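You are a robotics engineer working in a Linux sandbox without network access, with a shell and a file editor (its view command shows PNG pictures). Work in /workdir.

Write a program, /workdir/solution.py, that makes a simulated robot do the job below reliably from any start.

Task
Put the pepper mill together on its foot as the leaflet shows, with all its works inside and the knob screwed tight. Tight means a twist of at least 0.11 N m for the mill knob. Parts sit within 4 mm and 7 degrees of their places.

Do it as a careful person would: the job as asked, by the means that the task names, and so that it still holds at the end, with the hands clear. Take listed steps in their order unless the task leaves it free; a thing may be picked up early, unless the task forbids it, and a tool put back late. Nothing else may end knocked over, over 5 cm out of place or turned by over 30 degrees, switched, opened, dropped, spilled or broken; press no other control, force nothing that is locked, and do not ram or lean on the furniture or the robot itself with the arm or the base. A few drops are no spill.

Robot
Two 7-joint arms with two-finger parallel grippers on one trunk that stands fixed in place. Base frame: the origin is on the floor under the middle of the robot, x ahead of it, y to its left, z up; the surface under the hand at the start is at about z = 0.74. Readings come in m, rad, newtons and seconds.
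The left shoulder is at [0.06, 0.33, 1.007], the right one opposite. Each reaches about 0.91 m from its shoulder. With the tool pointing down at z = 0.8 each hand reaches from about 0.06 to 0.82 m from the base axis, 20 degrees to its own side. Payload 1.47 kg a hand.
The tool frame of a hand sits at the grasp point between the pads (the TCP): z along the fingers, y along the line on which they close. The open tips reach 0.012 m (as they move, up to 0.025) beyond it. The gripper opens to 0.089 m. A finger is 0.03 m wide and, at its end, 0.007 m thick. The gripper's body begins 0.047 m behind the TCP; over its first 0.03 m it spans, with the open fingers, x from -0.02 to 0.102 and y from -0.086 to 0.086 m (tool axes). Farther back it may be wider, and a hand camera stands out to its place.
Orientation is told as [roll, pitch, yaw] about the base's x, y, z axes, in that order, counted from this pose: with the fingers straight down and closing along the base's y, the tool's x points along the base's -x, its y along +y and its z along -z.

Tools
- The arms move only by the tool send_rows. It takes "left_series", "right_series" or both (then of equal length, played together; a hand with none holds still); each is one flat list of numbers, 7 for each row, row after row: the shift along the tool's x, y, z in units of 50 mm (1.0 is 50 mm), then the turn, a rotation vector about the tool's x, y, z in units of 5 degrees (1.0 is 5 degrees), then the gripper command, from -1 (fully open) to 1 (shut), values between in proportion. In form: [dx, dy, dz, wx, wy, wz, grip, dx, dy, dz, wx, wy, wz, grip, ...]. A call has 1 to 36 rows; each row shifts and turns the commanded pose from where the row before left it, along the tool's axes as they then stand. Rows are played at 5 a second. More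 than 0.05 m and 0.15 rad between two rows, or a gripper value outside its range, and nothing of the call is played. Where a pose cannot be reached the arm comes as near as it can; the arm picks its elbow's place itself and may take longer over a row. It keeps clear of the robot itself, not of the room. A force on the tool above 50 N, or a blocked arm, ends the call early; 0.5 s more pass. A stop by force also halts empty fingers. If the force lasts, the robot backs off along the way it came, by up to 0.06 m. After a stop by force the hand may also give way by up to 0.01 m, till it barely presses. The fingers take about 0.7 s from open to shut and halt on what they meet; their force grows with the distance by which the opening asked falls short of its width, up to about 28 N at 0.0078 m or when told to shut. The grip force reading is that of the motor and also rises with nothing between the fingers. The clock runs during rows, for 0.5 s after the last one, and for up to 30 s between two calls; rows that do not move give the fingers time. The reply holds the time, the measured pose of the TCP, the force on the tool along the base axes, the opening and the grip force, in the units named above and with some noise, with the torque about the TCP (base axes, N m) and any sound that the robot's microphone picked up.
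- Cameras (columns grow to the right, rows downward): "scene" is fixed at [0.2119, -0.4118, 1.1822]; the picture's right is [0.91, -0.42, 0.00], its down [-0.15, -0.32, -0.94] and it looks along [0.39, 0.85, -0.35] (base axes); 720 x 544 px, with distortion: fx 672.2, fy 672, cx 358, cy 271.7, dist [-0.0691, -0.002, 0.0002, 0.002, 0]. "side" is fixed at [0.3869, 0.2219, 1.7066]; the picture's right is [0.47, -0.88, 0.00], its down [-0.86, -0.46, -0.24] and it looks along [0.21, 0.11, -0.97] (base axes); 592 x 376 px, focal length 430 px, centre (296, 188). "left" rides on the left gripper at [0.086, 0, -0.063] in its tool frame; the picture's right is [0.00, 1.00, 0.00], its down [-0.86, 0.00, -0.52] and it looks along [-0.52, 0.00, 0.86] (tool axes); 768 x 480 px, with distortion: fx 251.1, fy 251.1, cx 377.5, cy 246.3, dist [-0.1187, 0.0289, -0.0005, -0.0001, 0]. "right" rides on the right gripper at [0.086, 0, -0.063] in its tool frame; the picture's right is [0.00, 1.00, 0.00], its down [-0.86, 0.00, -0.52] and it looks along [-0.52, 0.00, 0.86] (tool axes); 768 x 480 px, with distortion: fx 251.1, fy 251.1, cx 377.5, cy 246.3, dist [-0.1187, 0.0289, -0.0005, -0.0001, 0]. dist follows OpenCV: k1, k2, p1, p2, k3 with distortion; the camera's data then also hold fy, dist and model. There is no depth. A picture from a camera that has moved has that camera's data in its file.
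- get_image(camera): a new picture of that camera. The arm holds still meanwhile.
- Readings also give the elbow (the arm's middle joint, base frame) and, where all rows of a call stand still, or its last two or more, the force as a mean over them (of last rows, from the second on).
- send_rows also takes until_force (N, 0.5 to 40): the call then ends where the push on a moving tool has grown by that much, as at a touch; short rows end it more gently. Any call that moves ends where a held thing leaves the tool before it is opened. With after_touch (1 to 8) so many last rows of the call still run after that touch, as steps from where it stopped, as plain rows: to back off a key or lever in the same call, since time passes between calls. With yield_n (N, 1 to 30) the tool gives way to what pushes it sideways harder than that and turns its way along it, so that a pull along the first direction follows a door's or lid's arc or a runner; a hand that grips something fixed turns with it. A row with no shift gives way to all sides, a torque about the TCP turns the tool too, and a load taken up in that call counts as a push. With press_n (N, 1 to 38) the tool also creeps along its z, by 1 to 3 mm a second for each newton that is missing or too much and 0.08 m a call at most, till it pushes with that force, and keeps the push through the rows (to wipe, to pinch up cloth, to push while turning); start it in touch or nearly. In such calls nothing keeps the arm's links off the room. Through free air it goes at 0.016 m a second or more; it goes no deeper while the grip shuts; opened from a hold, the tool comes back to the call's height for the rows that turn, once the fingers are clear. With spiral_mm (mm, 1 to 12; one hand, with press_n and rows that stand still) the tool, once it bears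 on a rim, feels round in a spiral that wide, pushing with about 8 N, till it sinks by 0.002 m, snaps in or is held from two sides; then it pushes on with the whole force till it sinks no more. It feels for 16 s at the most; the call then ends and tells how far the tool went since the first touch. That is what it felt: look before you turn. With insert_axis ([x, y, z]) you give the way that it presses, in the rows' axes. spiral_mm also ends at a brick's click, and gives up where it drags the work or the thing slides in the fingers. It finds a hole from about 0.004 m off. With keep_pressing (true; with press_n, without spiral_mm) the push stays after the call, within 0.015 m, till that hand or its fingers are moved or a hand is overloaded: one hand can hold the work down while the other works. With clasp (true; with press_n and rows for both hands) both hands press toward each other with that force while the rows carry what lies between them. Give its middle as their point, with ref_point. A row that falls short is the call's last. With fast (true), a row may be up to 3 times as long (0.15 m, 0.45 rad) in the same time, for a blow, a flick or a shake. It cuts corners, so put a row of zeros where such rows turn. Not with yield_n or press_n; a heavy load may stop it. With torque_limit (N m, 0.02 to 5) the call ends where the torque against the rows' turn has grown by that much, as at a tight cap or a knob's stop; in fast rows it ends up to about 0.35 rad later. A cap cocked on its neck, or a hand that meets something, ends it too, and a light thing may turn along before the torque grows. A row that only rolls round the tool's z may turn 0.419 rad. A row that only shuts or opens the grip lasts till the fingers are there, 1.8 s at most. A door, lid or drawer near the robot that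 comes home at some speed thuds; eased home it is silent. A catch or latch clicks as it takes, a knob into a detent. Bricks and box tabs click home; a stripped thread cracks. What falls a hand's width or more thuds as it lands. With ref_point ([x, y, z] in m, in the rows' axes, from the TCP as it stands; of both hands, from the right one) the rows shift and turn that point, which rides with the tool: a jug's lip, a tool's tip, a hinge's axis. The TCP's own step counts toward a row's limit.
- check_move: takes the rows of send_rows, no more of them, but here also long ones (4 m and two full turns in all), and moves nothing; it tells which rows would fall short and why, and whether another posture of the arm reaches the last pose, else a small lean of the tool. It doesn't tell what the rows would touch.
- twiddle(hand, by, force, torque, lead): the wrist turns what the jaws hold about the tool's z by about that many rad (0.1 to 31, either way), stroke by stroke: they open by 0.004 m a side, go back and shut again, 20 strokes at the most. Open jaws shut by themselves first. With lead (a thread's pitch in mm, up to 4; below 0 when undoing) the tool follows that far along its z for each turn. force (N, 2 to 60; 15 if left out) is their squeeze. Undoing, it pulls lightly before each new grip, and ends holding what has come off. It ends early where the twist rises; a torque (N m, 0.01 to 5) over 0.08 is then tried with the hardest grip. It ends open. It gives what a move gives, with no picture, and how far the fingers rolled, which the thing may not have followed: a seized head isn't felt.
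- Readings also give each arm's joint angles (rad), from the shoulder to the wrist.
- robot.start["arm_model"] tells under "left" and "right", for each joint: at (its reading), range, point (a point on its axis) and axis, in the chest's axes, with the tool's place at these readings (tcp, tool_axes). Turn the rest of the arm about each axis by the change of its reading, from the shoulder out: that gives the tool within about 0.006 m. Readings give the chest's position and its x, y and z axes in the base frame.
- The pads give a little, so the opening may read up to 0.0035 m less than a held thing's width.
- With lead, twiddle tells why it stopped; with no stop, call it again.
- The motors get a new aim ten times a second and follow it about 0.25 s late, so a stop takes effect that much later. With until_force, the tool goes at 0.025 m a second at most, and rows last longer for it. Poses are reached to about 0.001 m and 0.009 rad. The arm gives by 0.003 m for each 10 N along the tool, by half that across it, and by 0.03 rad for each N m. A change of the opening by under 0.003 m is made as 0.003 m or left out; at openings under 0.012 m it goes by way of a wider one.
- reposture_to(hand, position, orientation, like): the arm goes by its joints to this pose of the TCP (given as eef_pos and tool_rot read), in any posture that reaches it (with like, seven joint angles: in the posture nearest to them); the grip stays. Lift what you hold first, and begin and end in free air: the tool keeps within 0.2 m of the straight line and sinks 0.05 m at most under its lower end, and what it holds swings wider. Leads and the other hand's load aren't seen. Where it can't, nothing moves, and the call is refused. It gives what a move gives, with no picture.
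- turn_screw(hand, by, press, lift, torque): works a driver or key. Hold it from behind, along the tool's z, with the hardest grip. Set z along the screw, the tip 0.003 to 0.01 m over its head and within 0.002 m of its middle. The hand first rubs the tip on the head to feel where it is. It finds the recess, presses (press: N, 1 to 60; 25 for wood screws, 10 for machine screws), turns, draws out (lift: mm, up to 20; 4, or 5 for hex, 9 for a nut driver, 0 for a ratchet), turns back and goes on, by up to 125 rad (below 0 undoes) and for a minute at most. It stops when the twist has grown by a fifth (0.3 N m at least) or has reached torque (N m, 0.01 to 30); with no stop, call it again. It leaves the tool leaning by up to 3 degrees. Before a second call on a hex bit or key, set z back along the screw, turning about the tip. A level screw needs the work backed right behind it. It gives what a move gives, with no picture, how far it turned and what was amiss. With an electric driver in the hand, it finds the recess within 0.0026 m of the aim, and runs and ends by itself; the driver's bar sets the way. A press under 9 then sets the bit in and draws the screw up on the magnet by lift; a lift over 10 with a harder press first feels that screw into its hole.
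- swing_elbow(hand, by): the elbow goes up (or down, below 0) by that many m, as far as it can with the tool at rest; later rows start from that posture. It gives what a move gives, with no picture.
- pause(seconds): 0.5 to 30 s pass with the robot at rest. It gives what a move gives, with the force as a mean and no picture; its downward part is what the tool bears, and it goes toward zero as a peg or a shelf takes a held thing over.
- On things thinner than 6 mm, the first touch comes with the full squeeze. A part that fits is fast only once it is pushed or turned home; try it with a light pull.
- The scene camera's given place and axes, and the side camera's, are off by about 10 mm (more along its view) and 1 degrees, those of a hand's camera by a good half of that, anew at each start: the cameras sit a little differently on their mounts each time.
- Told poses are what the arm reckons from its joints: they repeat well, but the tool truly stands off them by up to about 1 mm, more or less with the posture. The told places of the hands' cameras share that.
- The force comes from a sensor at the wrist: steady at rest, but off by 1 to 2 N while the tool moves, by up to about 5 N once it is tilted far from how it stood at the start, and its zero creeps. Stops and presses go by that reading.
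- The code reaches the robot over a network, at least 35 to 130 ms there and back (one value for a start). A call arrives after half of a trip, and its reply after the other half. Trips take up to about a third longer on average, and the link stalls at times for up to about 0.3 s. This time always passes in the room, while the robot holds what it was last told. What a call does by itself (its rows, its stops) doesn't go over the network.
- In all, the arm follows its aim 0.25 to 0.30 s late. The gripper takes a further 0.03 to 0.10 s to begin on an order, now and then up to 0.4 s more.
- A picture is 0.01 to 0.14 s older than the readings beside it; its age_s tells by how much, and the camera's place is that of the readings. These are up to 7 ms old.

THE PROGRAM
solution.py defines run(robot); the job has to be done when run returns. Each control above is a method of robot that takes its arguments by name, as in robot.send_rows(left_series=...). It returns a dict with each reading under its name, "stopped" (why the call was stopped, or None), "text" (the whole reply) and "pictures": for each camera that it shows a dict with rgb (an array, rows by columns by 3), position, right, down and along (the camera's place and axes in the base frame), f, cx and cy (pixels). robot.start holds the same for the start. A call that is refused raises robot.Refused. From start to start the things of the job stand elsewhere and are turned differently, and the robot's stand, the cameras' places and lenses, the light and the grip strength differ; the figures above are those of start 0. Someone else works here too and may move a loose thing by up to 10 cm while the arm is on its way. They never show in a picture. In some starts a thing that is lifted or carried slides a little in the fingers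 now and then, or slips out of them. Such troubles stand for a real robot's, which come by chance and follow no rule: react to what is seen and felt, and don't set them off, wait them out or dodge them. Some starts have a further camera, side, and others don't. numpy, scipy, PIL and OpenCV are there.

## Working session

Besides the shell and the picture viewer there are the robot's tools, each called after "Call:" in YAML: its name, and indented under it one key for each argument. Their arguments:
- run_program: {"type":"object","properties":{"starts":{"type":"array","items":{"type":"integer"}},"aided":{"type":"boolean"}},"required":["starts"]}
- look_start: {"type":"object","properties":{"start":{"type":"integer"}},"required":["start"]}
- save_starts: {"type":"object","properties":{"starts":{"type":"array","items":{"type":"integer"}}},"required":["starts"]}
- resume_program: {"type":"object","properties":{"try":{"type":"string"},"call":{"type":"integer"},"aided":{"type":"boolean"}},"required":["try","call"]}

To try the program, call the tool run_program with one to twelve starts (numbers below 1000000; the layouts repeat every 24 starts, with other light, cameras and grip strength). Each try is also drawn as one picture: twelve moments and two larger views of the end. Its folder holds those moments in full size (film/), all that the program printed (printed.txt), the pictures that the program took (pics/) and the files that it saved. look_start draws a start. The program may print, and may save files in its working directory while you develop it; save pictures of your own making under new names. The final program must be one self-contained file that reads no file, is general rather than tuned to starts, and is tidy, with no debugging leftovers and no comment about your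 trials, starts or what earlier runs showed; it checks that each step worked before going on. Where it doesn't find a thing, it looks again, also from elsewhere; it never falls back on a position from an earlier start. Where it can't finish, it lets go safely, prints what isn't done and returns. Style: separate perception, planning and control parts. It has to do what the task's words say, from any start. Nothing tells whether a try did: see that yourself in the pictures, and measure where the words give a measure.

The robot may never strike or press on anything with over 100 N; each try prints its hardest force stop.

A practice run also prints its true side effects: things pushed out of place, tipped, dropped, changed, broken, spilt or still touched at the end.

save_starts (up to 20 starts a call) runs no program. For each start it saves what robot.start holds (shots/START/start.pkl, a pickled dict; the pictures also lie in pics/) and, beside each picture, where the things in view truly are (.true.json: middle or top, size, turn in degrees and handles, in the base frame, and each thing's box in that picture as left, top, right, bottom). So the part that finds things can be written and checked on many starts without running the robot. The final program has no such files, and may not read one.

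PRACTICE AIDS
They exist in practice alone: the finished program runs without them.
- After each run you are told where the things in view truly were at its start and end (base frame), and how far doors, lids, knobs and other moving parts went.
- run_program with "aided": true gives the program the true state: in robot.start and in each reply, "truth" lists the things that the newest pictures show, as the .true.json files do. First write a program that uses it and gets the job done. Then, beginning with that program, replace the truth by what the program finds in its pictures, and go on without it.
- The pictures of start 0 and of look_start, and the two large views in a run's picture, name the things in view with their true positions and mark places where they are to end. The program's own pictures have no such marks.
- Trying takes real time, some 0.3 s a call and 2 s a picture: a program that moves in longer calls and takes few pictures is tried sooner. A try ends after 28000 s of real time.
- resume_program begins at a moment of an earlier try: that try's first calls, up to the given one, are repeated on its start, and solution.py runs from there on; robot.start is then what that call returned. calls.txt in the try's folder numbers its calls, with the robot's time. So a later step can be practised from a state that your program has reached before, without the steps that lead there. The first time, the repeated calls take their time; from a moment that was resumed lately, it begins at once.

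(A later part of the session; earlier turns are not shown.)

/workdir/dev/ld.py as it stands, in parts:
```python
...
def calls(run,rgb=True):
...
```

Call:
run_program:
  starts: [125,126,131,141,209,208]
  aided: true

```text
start 125: the program ran to its end; ended at 122 s after 63 calls; force stops 0; side effects: none; picture: runs/041_start125/film.png
truly, at the start (base frame, m): mill foot middle [0.582, 0.415, 0.827], turned -51.0 degrees; ring burr middle [0.59, 0.242, 0.749], turned -8.0 degrees; mill spring middle [0.625, 0.015, 0.748], turned -149.0 degrees; shaft guide middle [0.684, 0.269, 0.744], turned 131.0 degrees; maple band middle [0.703, 0.526, 0.746], turned 139.0 degrees; mill barrel middle [0.635, 0.124, 0.775], turned 21.0 degrees; mill collar middle [0.712, 0.418, 0.748], turned 109.0 degrees; drive disc middle [0.526, 0.162, 0.744], turned 148.0 degrees; mill head middle [0.569, 0.507, 0.759], turned -173.0 degrees; brass spacer middle [0.611, 0.328, 0.744], turned -176.0 degrees; mill knob middle [0.797, 0.501, 0.75], turned 159.0 degrees; cork collar middle [0.58, -0.068, 0.744], turned -90.0 degrees; clamp knob middle [0.555, -0.16, 0.749], turned -90.0 degrees
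truly, at the end (base frame, m): mill foot middle [0.53, 0.272, 0.827], turned -97.0 degrees; ring burr middle [0.53, 0.272, 0.769], turned -6.0 degrees; mill spring middle [0.625, 0.015, 0.748], turned -149.0 degrees; shaft guide middle [0.684, 0.269, 0.744], turned 131.0 degrees; maple band middle [0.703, 0.526, 0.746], turned 139.0 degrees; mill barrel middle [0.635, 0.124, 0.775], turned 21.0 degrees; mill collar middle [0.712, 0.418, 0.748], turned 109.0 degrees; drive disc middle [0.526, 0.162, 0.744], turned 148.0 degrees; mill head middle [0.569, 0.507, 0.759], turned -173.0 degrees; brass spacer middle [0.611, 0.328, 0.744], turned -176.0 degrees; mill knob middle [0.797, 0.501, 0.75], turned 159.0 degrees; pepper mill leaflet middle [0.863, 0.242, 0.887], turned -84.0 degrees; small tenoned bowl middle [0.595, -0.681, 0.77], turned -90.0 degrees; cork collar middle [0.58, -0.068, 0.744], turned -90.0 degrees; rim pad middle [0.73, -0.078, 0.744], turned -90.0 degrees
truly, parts that move: gift box inner wall turns from 90 (shut) to 0 (open) degrees: 0 at the start, 0 to 0 on the way, 0 at the end
Setback: the ring burr is not on its seat.
Setback: the left hand did not get where it should: left hand out of reach, approached as far as the arm can: row 6 (row 6: the arm is stretched; short by 0.009 m and 0.0 rad).
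Setback: the left hand did not get where it should: left hand out of reach, approached as far as the arm can: row 1 (row 1: the arm is stretched; short by 0.007 m and 0.0 rad).
Setback: the left hand did not get where it should: left hand out of reach, approached as far as the arm can: row 1 (row 1: the arm is stretched; short by 0.007 m and 0.0 rad).
Setback: the left hand did not get where it should: left hand out of reach, approached as far as the arm can: row 1 (row 1: the arm is stretched; short by 0.007 m and 0.0 rad).
Setback: the left hand did not get where it should: left hand out of reach, approached as far as the arm can: row 1 (row 1: the arm is stretched; short by 0.007 m and 0.0 rad).
Setback: the left hand did not get where it should: left hand out of reach, approached as far as the arm can: row 1 (row 1: the arm is stretched; short by 0.006 m and 0.0 rad).
Not done: the ring burr is not fitted, the spring is not fitted, the shaft guide is not fitted, the maple band is not fitted, the barrel is not fitted, the collar is not fitted, the drive disc is not fitted, the head is not fitted, the brass spacer is not fitted, the knob is not fitted, the knob is not tight.

start 126: the program ran to its end; ended at 867 s after 282 calls; force stops 0; side effects: none; picture: runs/041_start126/film.png
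truly, at the start (base frame, m): mill foot middle [0.616, 0.294, 0.827], turned -177.0 degrees; ring burr middle [0.56, 0.211, 0.749], turned -128.0 degrees; mill spring middle [0.687, 0.064, 0.748], turned 73.0 degrees; shaft guide middle [0.722, 0.306, 0.744], turned -143.0 degrees; maple band middle [0.668, 0.435, 0.746], turned 95.0 degrees; mill barrel middle [0.535, 0.096, 0.775], turned -70.0 degrees; mill collar middle [0.512, 0.384, 0.748], turned -56.0 degrees; drive disc middle [0.71, 0.133, 0.744], turned -78.0 degrees; mill head middle [0.711, 0.52, 0.759], turned 3.0 degrees; brass spacer middle [0.717, 0.216, 0.744], turned 4.0 degrees; mill knob middle [0.686, 0.371, 0.75], turned 162.0 degrees; cork collar middle [0.58, -0.118, 0.744], turned -90.0 degrees; tea light holder middle [0.61, 0.667, 0.749], turned -90.0 degrees; clamp knob middle [0.555, -0.21, 0.749], turned -90.0 degrees
truly, at the end (base frame, m): mill foot middle [0.535, 0.265, 0.827], turned 155.0 degrees; ring burr middle [0.535, 0.265, 0.769], turned -137.0 degrees; mill spring middle [0.535, 0.264, 0.782], turned 142.0 degrees; shaft guide middle [0.535, 0.265, 0.794], turned -113.0 degrees; maple band middle [0.535, 0.265, 0.776], turned 111.0 degrees; mill barrel middle [0.535, 0.264, 0.817], turned -99.0 degrees; mill collar middle [0.535, 0.264, 0.854], turned -59.0 degrees; drive disc middle [0.535, 0.265, 0.866], turned -38.0 degrees; mill head middle [0.536, 0.265, 0.881], turned 31.0 degrees; brass spacer middle [0.535, 0.265, 0.904], turned 17.0 degrees; mill knob middle [0.535, 0.265, 0.918], turned -136.0 degrees; pepper mill leaflet middle [0.883, 0.254, 0.887], turned -90.0 degrees; small tenoned bowl middle [0.595, -0.731, 0.77], turned -90.0 degrees
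truly, parts that move: gift box inner wall turns from 90 (shut) to 0 (open) degrees: 0 at the start, 0 to 0 on the way, 0 at the end; gift box wall top turns from 90 (shut) to 0 (open) degrees: -0 at the start, -0 to -0 on the way, -0 at the end; gift box front wall turns from 90 (shut) to 0 (open) degrees: -0 at the start, -0 to -0 on the way, -0 at the end

start 131: the program ran to its end; ended at 1068 s after 371 calls; force stops 0; side effects: none; picture: runs/041_start131/film.png
truly, at the start (base frame, m): mill foot middle [0.524, 0.301, 0.827], turned -38.0 degrees; ring burr middle [0.513, 0.425, 0.749], turned -122.0 degrees; mill spring middle [0.597, 0.009, 0.748], turned -179.0 degrees; shaft guide middle [0.738, 0.299, 0.744], turned 168.0 degrees; maple band middle [0.58, 0.558, 0.746], turned 29.0 degrees; mill barrel middle [0.666, 0.308, 0.775], turned 0.0 degrees; mill collar middle [0.696, 0.1, 0.748], turned -73.0 degrees; drive disc middle [0.605, 0.201, 0.744], turned -110.0 degrees; mill head middle [0.648, 0.451, 0.759], turned 79.0 degrees; brass spacer middle [0.745, 0.248, 0.744], turned 70.0 degrees; mill knob middle [0.755, 0.474, 0.75], turned -171.0 degrees; cork collar middle [0.58, -0.118, 0.744], turned -90.0 degrees; clamp knob middle [0.555, -0.21, 0.749], turned -90.0 degrees
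truly, at the end (base frame, m): mill foot middle [0.524, 0.272, 0.827], turned -29.0 degrees; ring burr middle [0.524, 0.272, 0.769], turned -124.0 degrees; mill spring middle [0.523, 0.271, 0.782], turned -141.0 degrees; shaft guide middle [0.524, 0.272, 0.794], turned 176.0 degrees; maple band middle [0.524, 0.271, 0.776], turned -10.0 degrees; mill barrel middle [0.524, 0.272, 0.817], turned -33.0 degrees; mill collar middle [0.524, 0.272, 0.854], turned 2.0 degrees; drive disc middle [0.524, 0.272, 0.866], turned -83.0 degrees; mill head middle [0.524, 0.271, 0.881], turned 61.0 degrees; brass spacer middle [0.524, 0.272, 0.904], turned 111.0 degrees; mill knob middle [0.524, 0.272, 0.918], turned 46.0 degrees; pepper mill leaflet middle [0.863, 0.207, 0.887], turned -91.0 degrees; small tenoned bowl middle [0.595, -0.731, 0.77], turned -90.0 degrees
truly, parts that move: gift box inner wall turns from 90 (shut) to 0 (open) degrees: 0 at the start, 0 to 0 on the way, 0 at the end; gift box wall top turns from 90 (shut) to 0 (open) degrees: -0 at the start, -0 to -0 on the way, -0 at the end; gift box left front ear turns from 90 (shut) to 0 (open) degrees: -0 at the start, -0 to -0 on the way, -0 at the end
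Setback: what the left hand held has slipped out of it.
Setback: the drive disc is not where it was.

start 141: the program ran to its end; ended at 901 s after 306 calls; force stops 0; side effects: none; picture: runs/041_start141/film.png
truly, at the start (base frame, m): mill foot middle [0.708, 0.398, 0.827], turned -68.0 degrees; ring burr middle [0.673, 0.552, 0.749], turned 105.0 degrees; mill spring middle [0.498, 0.351, 0.748], turned 167.0 degrees; shaft guide middle [0.554, 0.232, 0.744], turned 101.0 degrees; maple band middle [0.569, 0.372, 0.746], turned -173.0 degrees; mill barrel middle [0.609, 0.066, 0.775], turned 162.0 degrees; mill collar middle [0.64, 0.191, 0.748], turned -29.0 degrees; drive disc middle [0.644, 0.325, 0.744], turned -173.0 degrees; mill head middle [0.608, 0.471, 0.759], turned 59.0 degrees; brass spacer middle [0.72, 0.243, 0.744], turned -73.0 degrees; mill knob middle [0.775, 0.277, 0.75], turned -92.0 degrees; cork collar middle [0.58, -0.118, 0.744], turned -90.0 degrees; tea light holder middle [0.61, 0.667, 0.749], turned -90.0 degrees; clamp knob middle [0.555, -0.21, 0.749], turned -90.0 degrees
truly, at the end (base frame, m): mill foot middle [0.524, 0.138, 0.827], turned -50.0 degrees; ring burr middle [0.524, 0.138, 0.769], turned 49.0 degrees; shaft guide middle [0.525, 0.138, 0.794], turned 115.0 degrees; maple band middle [0.524, 0.139, 0.776], turned 116.0 degrees; mill barrel middle [0.525, 0.139, 0.817], turned 122.0 degrees; mill collar middle [0.525, 0.139, 0.854], turned -42.0 degrees; drive disc middle [0.524, 0.138, 0.866], turned 161.0 degrees; mill head middle [0.525, 0.138, 0.881], turned 18.0 degrees; brass spacer middle [0.524, 0.138, 0.904], turned -81.0 degrees; mill knob middle [0.524, 0.138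, 0.918], turned -126.0 degrees; cork collar middle [0.58, -0.118, 0.744], turned -90.0 degrees; small tenoned bowl middle [0.595, -0.731, 0.77], turned -90.0 degrees; pepper mill leaflet middle [0.882, 0.292, 0.887], turned -90.0 degrees; rim pad middle [0.73, -0.128, 0.744], turned -90.0 degrees; clamp knob middle [0.555, -0.21, 0.749], turned -90.0 degrees
truly, parts that move: gift box inner wall turns from 90 (shut) to 0 (open) degrees: 0 at the start, 0 to 0 on the way, 0 at the end; gift box wall top turns from 90 (shut) to 0 (open) degrees: -0 at the start, -0 to -0 on the way, -0 at the end; gift box front wall turns from 90 (shut) to 0 (open) degrees: -0 at the start, -0 to -0 on the way, -0 at the end

start 209: the program ran to its end; ended at 599 s after 280 calls; force stops 0; side effects: none; picture: runs/041_start209/film.png
truly, at the start (base frame, m): mill foot middle [0.614, 0.149, 0.827], turned 174.0 degrees; ring burr middle [0.701, 0.261, 0.749], turned 81.0 degrees; mill spring middle [0.541, 0.254, 0.748], turned -37.0 degrees; shaft guide middle [0.582, 0.023, 0.744], turned -108.0 degrees; maple band middle [0.616, 0.232, 0.746], turned -80.0 degrees; mill barrel middle [0.727, 0.137, 0.775], turned -168.0 degrees; mill collar middle [0.638, 0.54, 0.748], turned 38.0 degrees; drive disc middle [0.81, 0.036, 0.744], turned -21.0 degrees; mill head middle [0.727, 0.353, 0.759], turned 49.0 degrees; brass spacer middle [0.604, 0.073, 0.744], turned -87.0 degrees; mill knob middle [0.605, 0.397, 0.75], turned -78.0 degrees; cork collar middle [0.58, -0.118, 0.744], turned -90.0 degrees; clamp knob middle [0.555, -0.21, 0.749], turned -90.0 degrees; clamp knob middle [0.555, -0.276, 0.749], turned -90.0 degrees; rim pad middle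 [0.73, -0.128, 0.744], turned -90.0 degrees; tea light holder middle [0.61, 0.667, 0.749], turned -90.0 degrees
truly, at the end (base frame, m): mill foot middle [0.528, 0.191, 0.827], turned 165.0 degrees; ring burr middle [0.529, 0.19, 0.769], turned 61.0 degrees; mill spring middle [0.528, 0.191, 0.782], turned -44.0 degrees; shaft guide middle [0.528, 0.191, 0.794], turned -124.0 degrees; maple band middle [0.529, 0.19, 0.776], turned -107.0 degrees; mill barrel middle [0.529, 0.191, 0.817], turned 152.0 degrees; mill collar middle [0.529, 0.191, 0.854], turned -69.0 degrees; drive disc middle [0.858, -0.048, 0.744], turned -33.0 degrees; mill head middle [0.727, 0.353, 0.759], turned 49.0 degrees; brass spacer middle [0.604, 0.073, 0.744], turned -87.0 degrees; mill knob middle [0.605, 0.397, 0.75], turned -78.0 degrees; small tenoned bowl middle [0.595, -0.731, 0.77], turned -90.0 degrees; tea light holder middle [0.61, 0.667, 0.749], turned -90.0 degrees
truly, parts that move: gift box inner wall turns from 90 (shut) to 0 (open) degrees: 0 at the start, 0 to 0 on the way, 0 at the end; gift box wall top turns from 90 (shut) to 0 (open) degrees: -0 at the start, -0 to -0 on the way, -0 at the end; gift box front wall turns from 90 (shut) to 0 (open) degrees: -0 at the start, -0 to -0 on the way, -0 at the end
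Setback: the drive disc is not where it was.
Setback: the hand cannot get at the drive disc.
Setback: the hand cannot get at the drive disc.
Setback: the hand cannot get at the drive disc.
Setback: the hand cannot get at the drive disc.
Setback: the hand cannot get at the drive disc.
Setback: the hand cannot get at the drive disc.
Not done: the drive disc is not fitted, the head is not fitted, the brass spacer is not fitted, the knob is not fitted, the knob is not tight.

start 208: the program ran to its end; ended at 867 s after 283 calls; force stops 0; side effects: none; picture: runs/041_start208/film.png
truly, at the start (base frame, m): mill foot middle [0.604, 0.383, 0.827], turned -170.0 degrees; ring burr middle [0.51, 0.137, 0.749], turned 131.0 degrees; mill spring middle [0.643, 0.1, 0.748], turned 14.0 degrees; shaft guide middle [0.678, 0.272, 0.744], turned 66.0 degrees; maple band middle [0.577, 0.262, 0.746], turned 69.0 degrees; mill barrel middle [0.691, 0.179, 0.775], turned -140.0 degrees; mill collar middle [0.562, 0.564, 0.748], turned 144.0 degrees; drive disc middle [0.638, -0.025, 0.744], turned -103.0 degrees; mill head middle [0.705, 0.49, 0.759], turned -44.0 degrees; brass spacer middle [0.72, 0.078, 0.744], turned 122.0 degrees; mill knob middle [0.626, 0.529, 0.75], turned -166.0 degrees; cork collar middle [0.58, -0.118, 0.744], turned -90.0 degrees; clamp knob middle [0.555, -0.21, 0.749], turned -90.0 degrees; tea light holder middle [0.61, 0.667, 0.749], turned -90.0 degrees; rim pad middle [0.73, -0.128, 0.744], turned -90.0 degrees; clamp knob middle [0.555, -0.276, 0.749], turned -90.0 degrees
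truly, at the end (base frame, m): mill foot middle [0.568, 0.175, 0.827], turned 135.0 degrees; ring burr middle [0.568, 0.176, 0.769], turned 134.0 degrees; mill spring middle [0.568, 0.176, 0.782], turned 27.0 degrees; shaft guide middle [0.569, 0.175, 0.794], turned 21.0 degrees; maple band middle [0.568, 0.176, 0.776], turned 76.0 degrees; mill barrel middle [0.569, 0.175, 0.817], turned 173.0 degrees; mill collar middle [0.57, 0.176, 0.854], turned 18.0 degrees; drive disc middle [0.568, 0.175, 0.866], turned -80.0 degrees; mill head middle [0.569, 0.175, 0.881], turned -57.0 degrees; brass spacer middle [0.568, 0.176, 0.904], turned 53.0 degrees; mill knob middle [0.568, 0.175, 0.918], turned 173.0 degrees; pepper mill leaflet middle [0.871, 0.321, 0.887], turned -91.0 degrees; cork collar middle [0.58, -0.118, 0.744], turned -90.0 degrees; small tenoned bowl middle [0.595, -0.731, 0.77], turned -90.0 degrees; rim pad middle [0.73, -0.128, 0.744], turned -90.0 degrees
truly, parts that move: gift box inner wall turns from 90 (shut) to 0 (open) degrees: 0 at the start, 0 to 0 on the way, 0 at the end; gift box wall top turns from 90 (shut) to 0 (open) degrees: -0 at the start, -0 to -0 on the way, -0 at the end; gift box left front ear turns from 90 (shut) to 0 (open) degrees: -0 at the start, -0 to -0 on the way, -0 at the end; gift box front wall turns from 90 (shut) to 0 (open) degrees: -0 at the start, -0 to -0 on the way, -0 at the end
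```

```bash
cd /workdir; cat runs/041_start125/out.txt | cut -c1-330; echo; tail -40 runs/041_start209/out.txt | cut -c1-330
```

```text
[16]   standing foot:0.64 band:0.71 rrel:0.74 head:0.74 llar:0.66 uide:0.70 burr:0.58 disc:0.72 acer:0.73 knob:0.43 ring:0.51
[16] survey 7 True fitted 0 missing [] []
[16]   plan (0.1, array([ 590. ,  410.6,  983.8,   38. , -215.7]), 12)
[16] take foot
[19]   locate foot [582.1 415.9] by [-0.4 -0.1  0.3] like 0.65
[22]   locate foot [582.2 415.7] by [ 0.1 -0.2  0.3] like 0.66
[26]   load [36.1  0.1 62.7] gap 5.7
[26] set_down foot
[26]   plan (0.2, array([ 531.5,  261.9,  929. ,   38. , -262. ]), 9)
[29]   felt left [ 532.1  261.9  899.4   38.  -262. ] short 4.49 F [-1.   0.2  0.5]
[31]   plan (2.7, array([ 593.1,  241.4,  831.3,   38. , -214.3]), 12)
[31] take ring burr
[34]   locate ring burr [589.5 242.8] by [-0.9 -0.5 -0. ] like 0.67
[37]   locate ring burr [590.2 242.3] by [ 0.6 -0.5  0.7] like 0.53
[41]   load [16.3  0.1 26. ] gap 32.1
[41]   plan (2.6, array([ 545.7,  262.3,  979.2,   37.9, -212. ]), 11)
[43]   held truth-belief (tool) [ 0.  -0.7  0.8] tilt 0 gap 32.1
[43]   locate foot [530.1 272.3] by [0.1 0.3 0.2] like 0.68
[51]   sunk to seat + 0.89 at [530.6 272.1]
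[52]   held truth-belief (tool) [-0.4 -0.6  0.8] tilt 0 gap 32.1
[52]   locate foot [530.7 272.1] by [ 0.6 -0.1  0.2] like 0.55
[55]   locate foot [530.4 272. ] by [-0.3 -0.1  0.3] like 0.6
[55]   onshaft ring burr 32.6 0.36
[55] TROUBLE the ring burr is not on its seat
[57] TROUBLE the left hand did not get where it should: left hand out of reach, approached as far as the arm can: row 6 (row 6: the arm is stretched; short by 0.009 m and 0.0 rad)
[58] TROUBLE the left hand did not get where it should: left hand out of reach, approached as far as the arm can: row 1 (row 1: the arm is stretched; short by 0.007 m and 0.0 rad)
[59] TROUBLE the left hand did not get where it should: left hand out of reach, approached as far as the arm can: row 1 (row 1: the arm is stretched; short by 0.007 m and 0.0 rad)
[60] TROUBLE the left hand did not get where it should: left hand out of reach, approached as far as the arm can: row 1 (row 1: the arm is stretched; short by 0.007 m and 0.0 rad)
[61] TROUBLE the left hand did not get where it should: left hand out of reach, approached as far as the arm can: row 1 (row 1: the arm is stretched; short by 0.007 m and 0.0 rad)
[62] TROUBLE the left hand did not get where it should: left hand out of reach, approached as far as the arm can: row 1 (row 1: the arm is stretched; short by 0.006 m and 0.0 rad)
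[63] TROUBLE the left hand did not get where it should: left hand out of reach, approached as far as the arm can: row 1 (row 1: the arm is stretched; short by 0.006 m and 0.0 rad)
[63] cpu 6.23 calls 63

[230] survey 7 True fitted 6 missing [] [('drive disc', array([861., -49., 743.]), 0, [0.858, -0.048, 0.744], 0)]
[230]   plan None
[230]   plan None
[230]   plan None
[230]   plan None
[230]   plan None
[230]   plan None
[230]   plan None
[230] TROUBLE the hand cannot get at the drive disc
[246]   standing foot:0.64 head:0.88 disc:0.54 acer:0.84 knob:0.40
[246] survey 7 True fitted 6 missing [] [('drive disc', array([860., -49., 743.]), 0, [0.858, -0.048, 0.744], 0)]
[246]   plan None
[246]   plan None
[246]   plan None
[246]   plan None
[246]   plan None
[246]   plan None
[246]   plan None
[246] TROUBLE the hand cannot get at the drive disc
[262]   standing foot:0.65 head:0.88 disc:0.52 acer:0.83 knob:0.39
[262] survey 7 True fitted 6 missing [] [('drive disc', array([861., -50., 743.]), 0, [0.858, -0.048, 0.744], 0)]
[262]   plan None
[262]   plan None
[262]   plan None
[262]   plan None
[262]   plan None
[262]   plan None
[262]   plan None
[262] TROUBLE the hand cannot get at the drive disc
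[278]   standing foot:0.64 head:0.87 disc:0.51 acer:0.84 knob:0.37
[278] survey 7 True fitted 6 missing [] [('drive disc', array([861., -49., 743.]), 0, [0.858, -0.048, 0.744], 0)]
[278]   plan None
[278]   plan None
[278]   plan None
[278]   plan None
[278]   plan None
[278]   plan None
[278]   plan None
[278] TROUBLE the hand cannot get at the drive disc
[280] cpu 28.96 calls 280
```

```bash
cd /workdir; grep -h twiddle runs/041_start{126,131,141,208}/out.txt | cut -c1-230; cat dev/src/15_scene.py
```

```text
[271]   twiddle (31, 0.13) False None 17.1 [535.6 263.7 940.5] [('foot', 155.0), ('knob', 51.0)] []
[272]   twiddle (31, 0.13) True the twist at the wrist rose to the torque asked for 14.99 [536.  264.2 938.2] [('foot', 155.0), ('knob', -117.0)] []
[273]   twiddle (8, 0.3) False None 7.99 [535.3 264.1 937.9] [('foot', 155.0), ('knob', -131.0)] []
[274]   twiddle (8, 0.3) False None 7.99 [535.8 263.8 937.4] [('foot', 155.0), ('knob', -133.0)] []
[275]   twiddle (8, 0.3) False None 7.99 [535.5 264.  937.3] [('foot', 155.0), ('knob', -136.0)] []
[276]   twiddle (2, 0.13) True the twist at the wrist rose to the torque asked for 0.02 [535.3 264.1 937.5] [('foot', 155.0), ('knob', -136.0)] []
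[360]   twiddle (31, 0.13) False None 17.1 [523.2 271.1 942.6] [('foot', -29.0), ('knob', -138.0)] []
[361]   twiddle (31, 0.13) True the twist at the wrist rose to the torque asked for 14.8 [522.6 272.  940.8] [('foot', -29.0), ('knob', 66.0)] []
[362]   twiddle (8, 0.3) False None 7.99 [522.4 271.5 940.6] [('foot', -29.0), ('knob', 51.0)] []
[363]   twiddle (8, 0.3) False None 7.99 [523.7 271.3 940.1] [('foot', -29.0), ('knob', 48.0)] []
[364]   twiddle (8, 0.3) False None 7.99 [523.  271.5 940.2] [('foot', -29.0), ('knob', 46.0)] []
[365]   twiddle (2, 0.13) True the twist at the wrist rose to the torque asked for 0.02 [522.7 271.2 940.3] [('foot', -29.0), ('knob', 46.0)] []
[295]   twiddle (31, 0.13) False None 20.25 [524.3 138.7 938.5] [('foot', -50.0), ('knob', -129.0)] []
[296]   twiddle (31, 0.13) True the twist at the wrist rose to the torque asked for 11.69 [524.4 138.  936.5] [('foot', -50.0), ('knob', -105.0)] []
[297]   twiddle (8, 0.3) False None 7.99 [524.6 137.5 936.3] [('foot', -50.0), ('knob', -121.0)] []
[298]   twiddle (8, 0.3) False None 7.99 [523.  137.  936.1] [('foot', -50.0), ('knob', -124.0)] []
[299]   twiddle (8, 0.3) False None 7.99 [524.2 137.6 933.7] [('foot', -50.0), ('knob', -126.0)] []
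[300]   twiddle (2, 0.13) True the twist at the wrist rose to the torque asked for 0.02 [524.4 137.8 933.7] [('foot', -50.0), ('knob', -126.0)] []
[272]   twiddle (31, 0.13) False None 17.1 [569.8 176.5 940.3] [('foot', 135.0), ('knob', 8.0)] []
[273]   twiddle (31, 0.13) True the twist at the wrist rose to the torque asked for 15.03 [569.  177.2 938.1] [('foot', 135.0), ('knob', -155.0)] []
[274]   twiddle (8, 0.3) False None 7.99 [569.9 176.4 937.6] [('foot', 135.0), ('knob', 179.0)] []
[275]   twiddle (8, 0.3) False None 7.99 [569.5 177.6 936.9] [('foot', 135.0), ('knob', 176.0)] []
[276]   twiddle (8, 0.3) False None 7.99 [569.  176.4 937.1] [('foot', 135.0), ('knob', 172.0)] []
[277]   twiddle (2, 0.13) True the twist at the wrist rose to the torque asked for 0.04 [569.1 176.1 937. ] [('foot', 135.0), ('knob', 173.0)] []


class Scene:
    """Where the parts are believed to be. The body under FOOT is the mill as far as it is built."""

    def __init__(self):
        self.setting, self.fitted, self.bodies = Setting(), [], {}
        self.unsure = set()  # parts that may have fallen over

    @property
    def foot_base(self):
        return self.bodies[FOOT].base

    @property
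    def next_part(self):
        return next((part for part in PARTS[1:] if part not in self.fitted), None)

    def others(self, *parts):
        return [body for part, body in self.bodies.items() if part not in parts]

    def figure(self, part):
        """What to look for: a mill that has parts on it is of no one colour."""
        return replace(FOOT, shape=mill_shape(self.fitted), colour=None) if part is FOOT and self.fitted else part

    def add_to_mill(self, part):
        self.fitted.append(part)
        self.bodies.pop(part, None)
        self.bodies[FOOT] = on_mill(mill_shape(self.fitted), self.foot_base)

    def on_shaft(self, part):
        return part is not FOOT and np.hypot(*(self.bodies[part].middle - self.foot_base)[:2]) < FOOT.shape.radius

    def over_seat(self, part, body):
        return body.base[2] - self.foot_base[2] - part.seat

    def find_all(self, views, held=None):
        """Finds anew the mill and all loose parts, and tells whether each of them shows well."""
        if not self.setting.known:
            calibrate(views, self.setting)
        if not self.setting.known:
            return False
        wanted = {self.figure(part): part for part in PARTS if part not in (*self.fitted, held)}
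        places = heaps(views)
        choices = [(wanted[figure], *pair) for figure, pair in find_standing(views, list(wanted), places).items()]
        self.bodies = {part: body for part, body, likeness in choices
                       if likeness > (CLEAR_LIKENESS if part in self.unsure else FAIR_LIKENESS)
                       or (part is FOOT and self.fitted)}
        doubted = [part for part in wanted.values() if part not in self.bodies]
        self.unsure.update(doubted)
        choices += [(part, body, likeness - 0.03) for part in doubted if part is not FOOT or not self.fitted
                    for body, likeness in find_fallen(views, part, places, self.others())]
        if self.next_part in doubted and FOOT in self.bodies:
            mill = self.bodies[FOOT]
            choices.append((self.next_part, *find_on_shaft(nearest_views(views, mill.middle), self.next_part, mill)))
        for part, body, likeness in sorted(choices, key=lambda choice: -choice[2]):
            if part not in self.bodies and likeness > LEAST_LIKENESS and not any(map(body.overlaps, self.others(FOOT))):
                self.bodies[part] = body
                if likeness > FAIR_LIKENESS:
                    doubted.remove(part)
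        return not doubted

    def settle(self, part, views):
        """Tells from close views how a part lies, and counts it as fitted if it has dropped onto its seat."""
        if self.on_shaft(part):
            body, likeness = find_on_shaft(views, part, self.bodies[FOOT])
        else:
            body, likeness = find_lie(views, part, self.bodies[part].bulk, 6 * MM, self.others(part))
        if likeness < 0.25:
            raise Trouble(f'the {part.name} is not where it seemed to be')
        self.bodies[part] = body
        if self.on_shaft(part) and self.over_seat(part, body) < part.slack:
            self.add_to_mill(part)

    def locate(self, part, views, hiding=()):
        """Measures a part again, near to where it should be.

        Its height is measured too, because the arm tells its own a little differently in each posture.
        """
        others, body = [*self.others(part), *hiding], self.bodies[part]
        moves = slides(4 * MM) + slides(2 * MM, UP) + (swings(10 * DEG, UP) if body.lying else [])
        guesses = [body]
        if not self.on_shaft(part):
            guesses.append(align(views, body.resting(self.setting.bench), slides(12 * MM), others)[0])
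        body, support = max((align(views, guess, moves, others) for guess in guesses), key=lambda pair: pair[1])
        if len(views) > 1:  # it may have been taken away since the first picture
            _, newest = align(views[-1:], body, slides(MM), others)
            support = min(support, 2 * newest * colour_of(views[-1:], body, others)[1])
        misfit = colour_misfit(self.figure(part), colour_of(views, body, others)[0])
        if support < 0.28 or misfit > (12 if self.on_shaft(part) else 5):
            raise Trouble(f'the {part.name} is not where it was')
        self.bodies[part] = body
        return body

    def pick_up(self, part, view):
        """Takes a part that the jaws have just shut on off the bench, and returns its body in the tool's frame."""
        body, across = self.bodies.pop(part), view.tool[:, 1]
        body = body.shifted(across * ((view.tcp - body.middle) @ across))
        return align([view], body, slides(2 * MM, across))[0].in_tool(view.tcp, view.tool)

    def locate_held(self, view, load):
        """A held body in the tool's frame, corrected if it has slid down between the fingers."""
        body = load.carried(view.tcp, view.tool)
        kept, likeness = align([view], body, slides(MM, UP), self.others())
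        slid, better = align([view], body, slides(8 * MM, UP), self.others())
        return (slid if better > likeness + 0.05 else kept).in_tool(view.tcp, view.tool)

    def confirm_seat(self, part, view):
        """Counts a part that was let go of on the shaft as fitted, unless it is seen over its seat."""
        mill = self.locate(FOOT, [view], [on_mill(part.shape, self.foot_base, part.seat)])
        body, likeness = find_on_shaft([view], part, mill)
        if likeness > FAIR_LIKENESS and self.over_seat(part, body) > part.slack + 1.5 * MM:
            raise Trouble(f'the {part.name} is not on its seat')
        self.add_to_mill(part)

    def confirm_knob(self, view):
        """Checks that the mill still stands and that its knob has gone down."""
        body, _ = find_on_shaft([view], KNOB, on_mill(mill_shape(STACK), self.locate(FOOT, [view]).base))
        if self.over_seat(KNOB, body) > 5 * MM:
            raise Trouble('the knob is not down on the spacer')
```

```bash
cd /workdir; python3 - <<'P'
import pickle, numpy as np
np.set_printoptions(precision=3,suppress=True,linewidth=200)
f=open('runs/041_start125/calls.pkl','rb'); C=[]
while True:
    try: C.append(pickle.load(f))
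    except EOFError: break
for i in range(50,len(C)):
    n,kw,r=C[i]
    print(i,n,len(kw.get('left_series',[]))//7, r.get('left_eef_pos'), r.get('left_tool_rot'), r.get('left_joint angles'), r.get('stopped'))
print(C[57][2]['text'][:900]); print(np.array(C[57][1]['left_series']).reshape(-1,7))
P
ls runs/041_start125/pics | tail -5; cat dev/replay.py; cat dev/ld.py
```

```text
50 send_rows 36 [0.5332, 0.2696, 0.8004] [-0.003, -0.658, 2.583] [0.021, 0.764, 0.284, 1.473, -0.36, 1.588, -0.148] None
51 send_rows 17 [0.533, 0.2695, 0.7997] [-0.003, -0.66, 2.583] [0.021, 0.766, 0.284, 1.473, -0.36, 1.587, -0.148] stopped in row 3 (left hand): the force on the tool changed by as much as was asked; the commanded pose now lies on the row's line, as far along as the tool got
52 get_image 0 None None None None
53 send_rows 1 [0.5331, 0.2695, 0.7997] [-0.003, -0.66, 2.583] [0.021, 0.766, 0.284, 1.473, -0.36, 1.587, -0.148] None
54 send_rows 6 [0.5842, 0.238, 0.8197] [0.002, -0.668, 2.581] [0.124, 0.988, 0.262, 1.016, -0.36, 1.822, -0.183] None
55 get_image 0 None None None None
56 send_rows 5 [0.5842, 0.2378, 0.8499] [0.0, -0.665, 2.581] [0.129, 0.953, 0.26, 0.99, -0.353, 1.876, -0.197] None
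57 send_rows 12 [0.5834, 0.2377, 0.9815] [0.0, -0.662, 2.582] [0.241, 1.087, 0.197, 0.353, -0.389, 2.342, -0.351] None
58 send_rows 5 [0.582, 0.238, 0.9839] [0.0, -0.663, 2.581] [0.236, 1.063, 0.197, 0.389, -0.384, 2.332, -0.344] None
59 send_rows 5 [0.581, 0.2379, 0.9873] [0.0, -0.663, 2.581] [0.239, 1.058, 0.188, 0.391, -0.377, 2.335, -0.346] None
60 send_rows 5 [0.5797, 0.2382, 0.99] [0.0, -0.665, 2.581] [0.239, 1.051, 0.185, 0.393, -0.375, 2.34, -0.347] None
61 send_rows 5 [0.579, 0.2383, 0.9937] [0.0, -0.663, 2.581] [0.243, 1.045, 0.168, 0.393, -0.363, 2.344, -0.353] None
62 send_rows 5 [0.5774, 0.2385, 0.9979] [-0.002, -0.661, 2.582] [0.29, 1.002, -0.04, 0.457, -0.208, 2.309, -0.396] None
63 send_rows 5 [0.5765, 0.239, 1.0029] [-0.002, -0.66, 2.581] [0.295, 1.031, -0.075, 0.389, -0.188, 2.344, -0.414] None
t: 116.7
left_eef_pos: [0.5834, 0.2377, 0.9815]
left_tool_rot: [0.0, -0.662, 2.582]
left_contact_force: [0.1, 0.9, 1.1]
left_wrist_torque: [-0.14, -0.07, 0.09]
left_finger_gap: 0.048
left_gripper_force: 0.2
left_joint angles: [0.241, 1.087, 0.197, 0.353, -0.389, 2.342, -0.351]
left_elbow: [0.3328, 0.252, 1.0978]
left hand out of reach, approached as far as the arm can: row 6 (row 6: the arm is stretched; short by 0.009 m and 0.0 rad)
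right_eef_pos: [0.3607, -0.5594, 1.05]
right_tool_rot: [-0.003, 0.0, -1.309]
right_contact_force: [-0.2, 0.0, -0.1]
right_wrist_torque: [0.0, -0.03, 0.0]
right_finger_gap: 0.0888
right_gripper_force: 0.1
right_joint angles: [-0.606, -0.34, -0.038, 2.145, -0.016, 1.34, -2.471]
right_elbow: [0.0192, -0.3039, 1.3008]
left joints allow a turn about the tool's z of: [2.793, -3.491]
chest position: [-0.0001, 0.0001, 1.0069]
chest axes: [[1.0, 0.0, 0.0], [0.0, 1.0,
[[-0.287 -0.    -0.368 -0.    -0.     0.    -0.083]
 [-0.287  0.    -0.368  0.     0.     0.    -0.083]
 [-0.287  0.    -0.368  0.     0.     0.    -0.083]
 [-0.287  0.    -0.368  0.     0.     0.    -0.083]
 [-0.287  0.    -0.368  0.     0.     0.    -0.083]
 [-0.287  0.    -0.368  0.     0.     0.    -0.083]
 [-0.366  0.031 -0.306  0.     0.     0.    -0.083]
 [-0.399  0.044 -0.28   0.     0.     0.    -0.083]
 [-0.413  0.05  -0.269  0.     0.     0.    -0.083]
 [ 0.     0.     0.     0.     0.     0.    -0.083]
 [ 0.     0.     0.     0.     0.     0.    -0.083]
 [ 0.     0.     0.     0.     0.     0.    -0.083]]
055_left.png
067_left.json
067_left.png
070_left.json
070_left.png
"""replay.py RUN : runs the present source on a recorded try; gives REPLAY hooks"""
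import sys; sys.path.insert(0,'/workdir/dev')
from ld import *
class End(BaseException): pass
class Fake:
    class Refused(Exception): pass
    def __init__(s,run,until=10**9): s.C=calls(run); s.start=s.C[0][2]; s.n=0; s.until=until
    def __getattr__(s,name):
        def call(**kw):
            s.n+=1
            if s.n>=len(s.C) or s.n>s.until: raise End('end')
            n,k,r=s.C[s.n]
            if n!=name: raise End(f'deviates at {s.n}: {name} for {n}')
            if isinstance(r,str): raise s.Refused(r)
            return r
        return call
def replay(run,until=10**9,hook=None,own=True):
    """own: with the source of that try"""
    src=open(f'/workdir/runs/{run}/solution.py').read().split('# ---- development recorder')[0] if own else ''.join(open(f).read() for f in sorted(glob.glob('/workdir/dev/src/*.py')))
    g=sys.modules['__main__'].__dict__; exec(compile(src,'sol','exec'),g)
    robot=Fake(run,until); J=[]; V={}
    old=g['Job'].__init__
    def init(s,r): J.append(s); old(s,r)
    g['Job'].__init__=init
    ol=g['Arm'].look
    def look(s,*a): v=ol(s,*a); V[robot.n]=v; v.truth=robot.C[robot.n][2].get('truth'); v.load=J[0].load; v.part=J[0].part; v.bodies=dict(J[0].scene.bodies); return v
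    g['Arm'].look=look
    if hook: hook(g,robot)
    try: g['run'](robot)
    except (End,Exception) as e: print('replay:',repr(e)[:80])
    return J[0],V,robot
def save(ims,name,cols=4): cv2.imwrite(f'/workdir/pics/{name}.png',tile(ims,cols))
import sys,pickle,json,glob,os,re,time
import numpy as np, cv2
sys.path.insert(0,'/workdir/dev')
from u import tile
np.set_printoptions(precision=2,suppress=True,linewidth=170)
def load_src(files=None):
    g=sys.modules['__main__'].__dict__
    for f in sorted(glob.glob('/workdir/dev/src/*.py')):
        if files is None or os.path.basename(f)[:2] in files: exec(compile(open(f).read(),f,'exec'),g)
def calls(run,rgb=True):
    files={c:iter(sorted(glob.glob(f'/workdir/runs/{run}/pics/*_{c}.png'),key=lambda n:int(os.path.basename(n).split('_')[0]))) for c in('left','right','scene','side')}
    out=[]; f=open(f'/workdir/runs/{run}/calls.pkl','rb')
    while True:
        try: n,kw,r=pickle.load(f)
        except EOFError: break
        if rgb and isinstance(r,dict):
            for c,p in (r.get('pictures') or {}).items(): p['rgb']=cv2.imread(next(files[c]))[:,:,::-1].copy()
        out.append((n,kw,r))
    return out
def shots(run):
    """(call number, picture, last readings) of each left picture"""
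    C=calls(run); out=[]; last=C[0][2]
    for i,(n,kw,r) in enumerate(C):
        if isinstance(r,dict) and 'left_eef_pos' in r: last=r
        if n=='get_image' and kw['camera']=='left': out.append((i,r['pictures']['left'],last))
    return out
NAMES=['mill foot','ring burr','mill spring','shaft guide','maple band','mill barrel','mill collar','drive disc','mill head','brass spacer','mill knob']
def truth(s):
    T={}
    for f in glob.glob(f'/workdir/shots/{s%24}/pics/*.true.json'):
        for t in json.load(open(f))['things']:
            if t['name'] in NAMES: T[t['name']]=np.array(t['centre'][:2]+[0.74])
    return T
def overlay(view,bodies,centre,half=0.04,size=300,gain=1.4,draw=True):
    outline=sys.modules['__main__'].outline
    uv=view.project(centre); r=half*view.lens[0,0]/np.dot(centre-view.eye,view.axes[:,2])
    s=size/(2*r)
    M=np.array([[s,0,size/2-s*uv[0]],[0,s,size/2-s*uv[1]]])
    im=cv2.warpAffine(view.rgb[:,:,::-1].copy(),M,(size,size),flags=cv2.INTER_CUBIC)
    im=np.clip(255*(im/255.*gain)**0.8,0,255).astype(np.uint8)
    if draw:
      for b in bodies:
        p,px,n=outline(view,b)
        for q in px@M[:,:2].T+M[:,2]: cv2.circle(im,(int(round(q[0]*16)),int(round(q[1]*16))),14,(255,255,0),-1,cv2.LINE_AA,4)
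    return im
SURV=[0,3,4,5,6,7,8,9,10,11,12,13]
def mkview(pic,read,setting):
    m=sys.modules['__main__']
    R=m.Rotation.from_euler('xyz',read['left_tool_rot']).as_matrix()@m.TOOL_DOWN
    return m.View(pic,setting,np.array(read['left_eef_pos']),R,read['left_finger_gap'])
def cached(run):
    """views of a run with the present source: list of View with .n .where .part .load .scene .truth"""
    m=sys.modules['__main__']; (mount,bench,tint),W=pickle.load(open(f'/tmp/views_{run}.pkl','rb')); PD={p.name:p for p in m.PARTS}
    st=m.Setting(); st.mount,st.bench,st.tint=mount,bench,tint; out=[]
    for n,w in W.items():
        v=m.View(w['pic'],st,w['tcp'],w['tool'],w['gap']); v.n,v.where,v.run=n,w['where'],run; v.part=PD.get(w['part']); v.load=w['load'] and m.Body(v.part.shape,*w['load'])
        sc=v.scene=m.Scene(); sc.setting=st; sc.fitted=[PD[k] for k in w['fitted']]; sc.bodies={PD[k]:m.Body(sc.figure(PD[k]).shape,*b) for k,b in w['bodies'].items()}
        v.truth={PD[k]:t[0]+w['offset']+[0,0,0.0005*(k=='foot')] for k,t in w['truth'].items() if k in PD}; v.tilt={PD[k]:t[1] for k,t in w['truth'].items() if k in PD}; out.append(v)
    return out
RUNS=['019_start3','019_start23']+[f'020_start{s}' for s in range(100,106)]
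def close_groups(run):
    """(part, truth middle, tilt, close views, survey views before) of each close inspection"""
    V=cached(run); out=[]; cur=None
    for i,v in enumerate(V):
        near=[p for p,t in v.truth.items() if np.hypot(*(t-v.tcp)[:2])<0.009 and 0.045<v.tcp[2]-t[2]<0.22]
        if near and cur and cur[0] is near[0] and v.n-cur[3][-1].n<=4: cur[3].append(v)
        elif near: cur=[near[0],v.truth[near[0]],v.tilt[near[0]],[v]]; out.append(cur)
        else: cur=None
    return [g for g in out if len(g[3])>=3]
```

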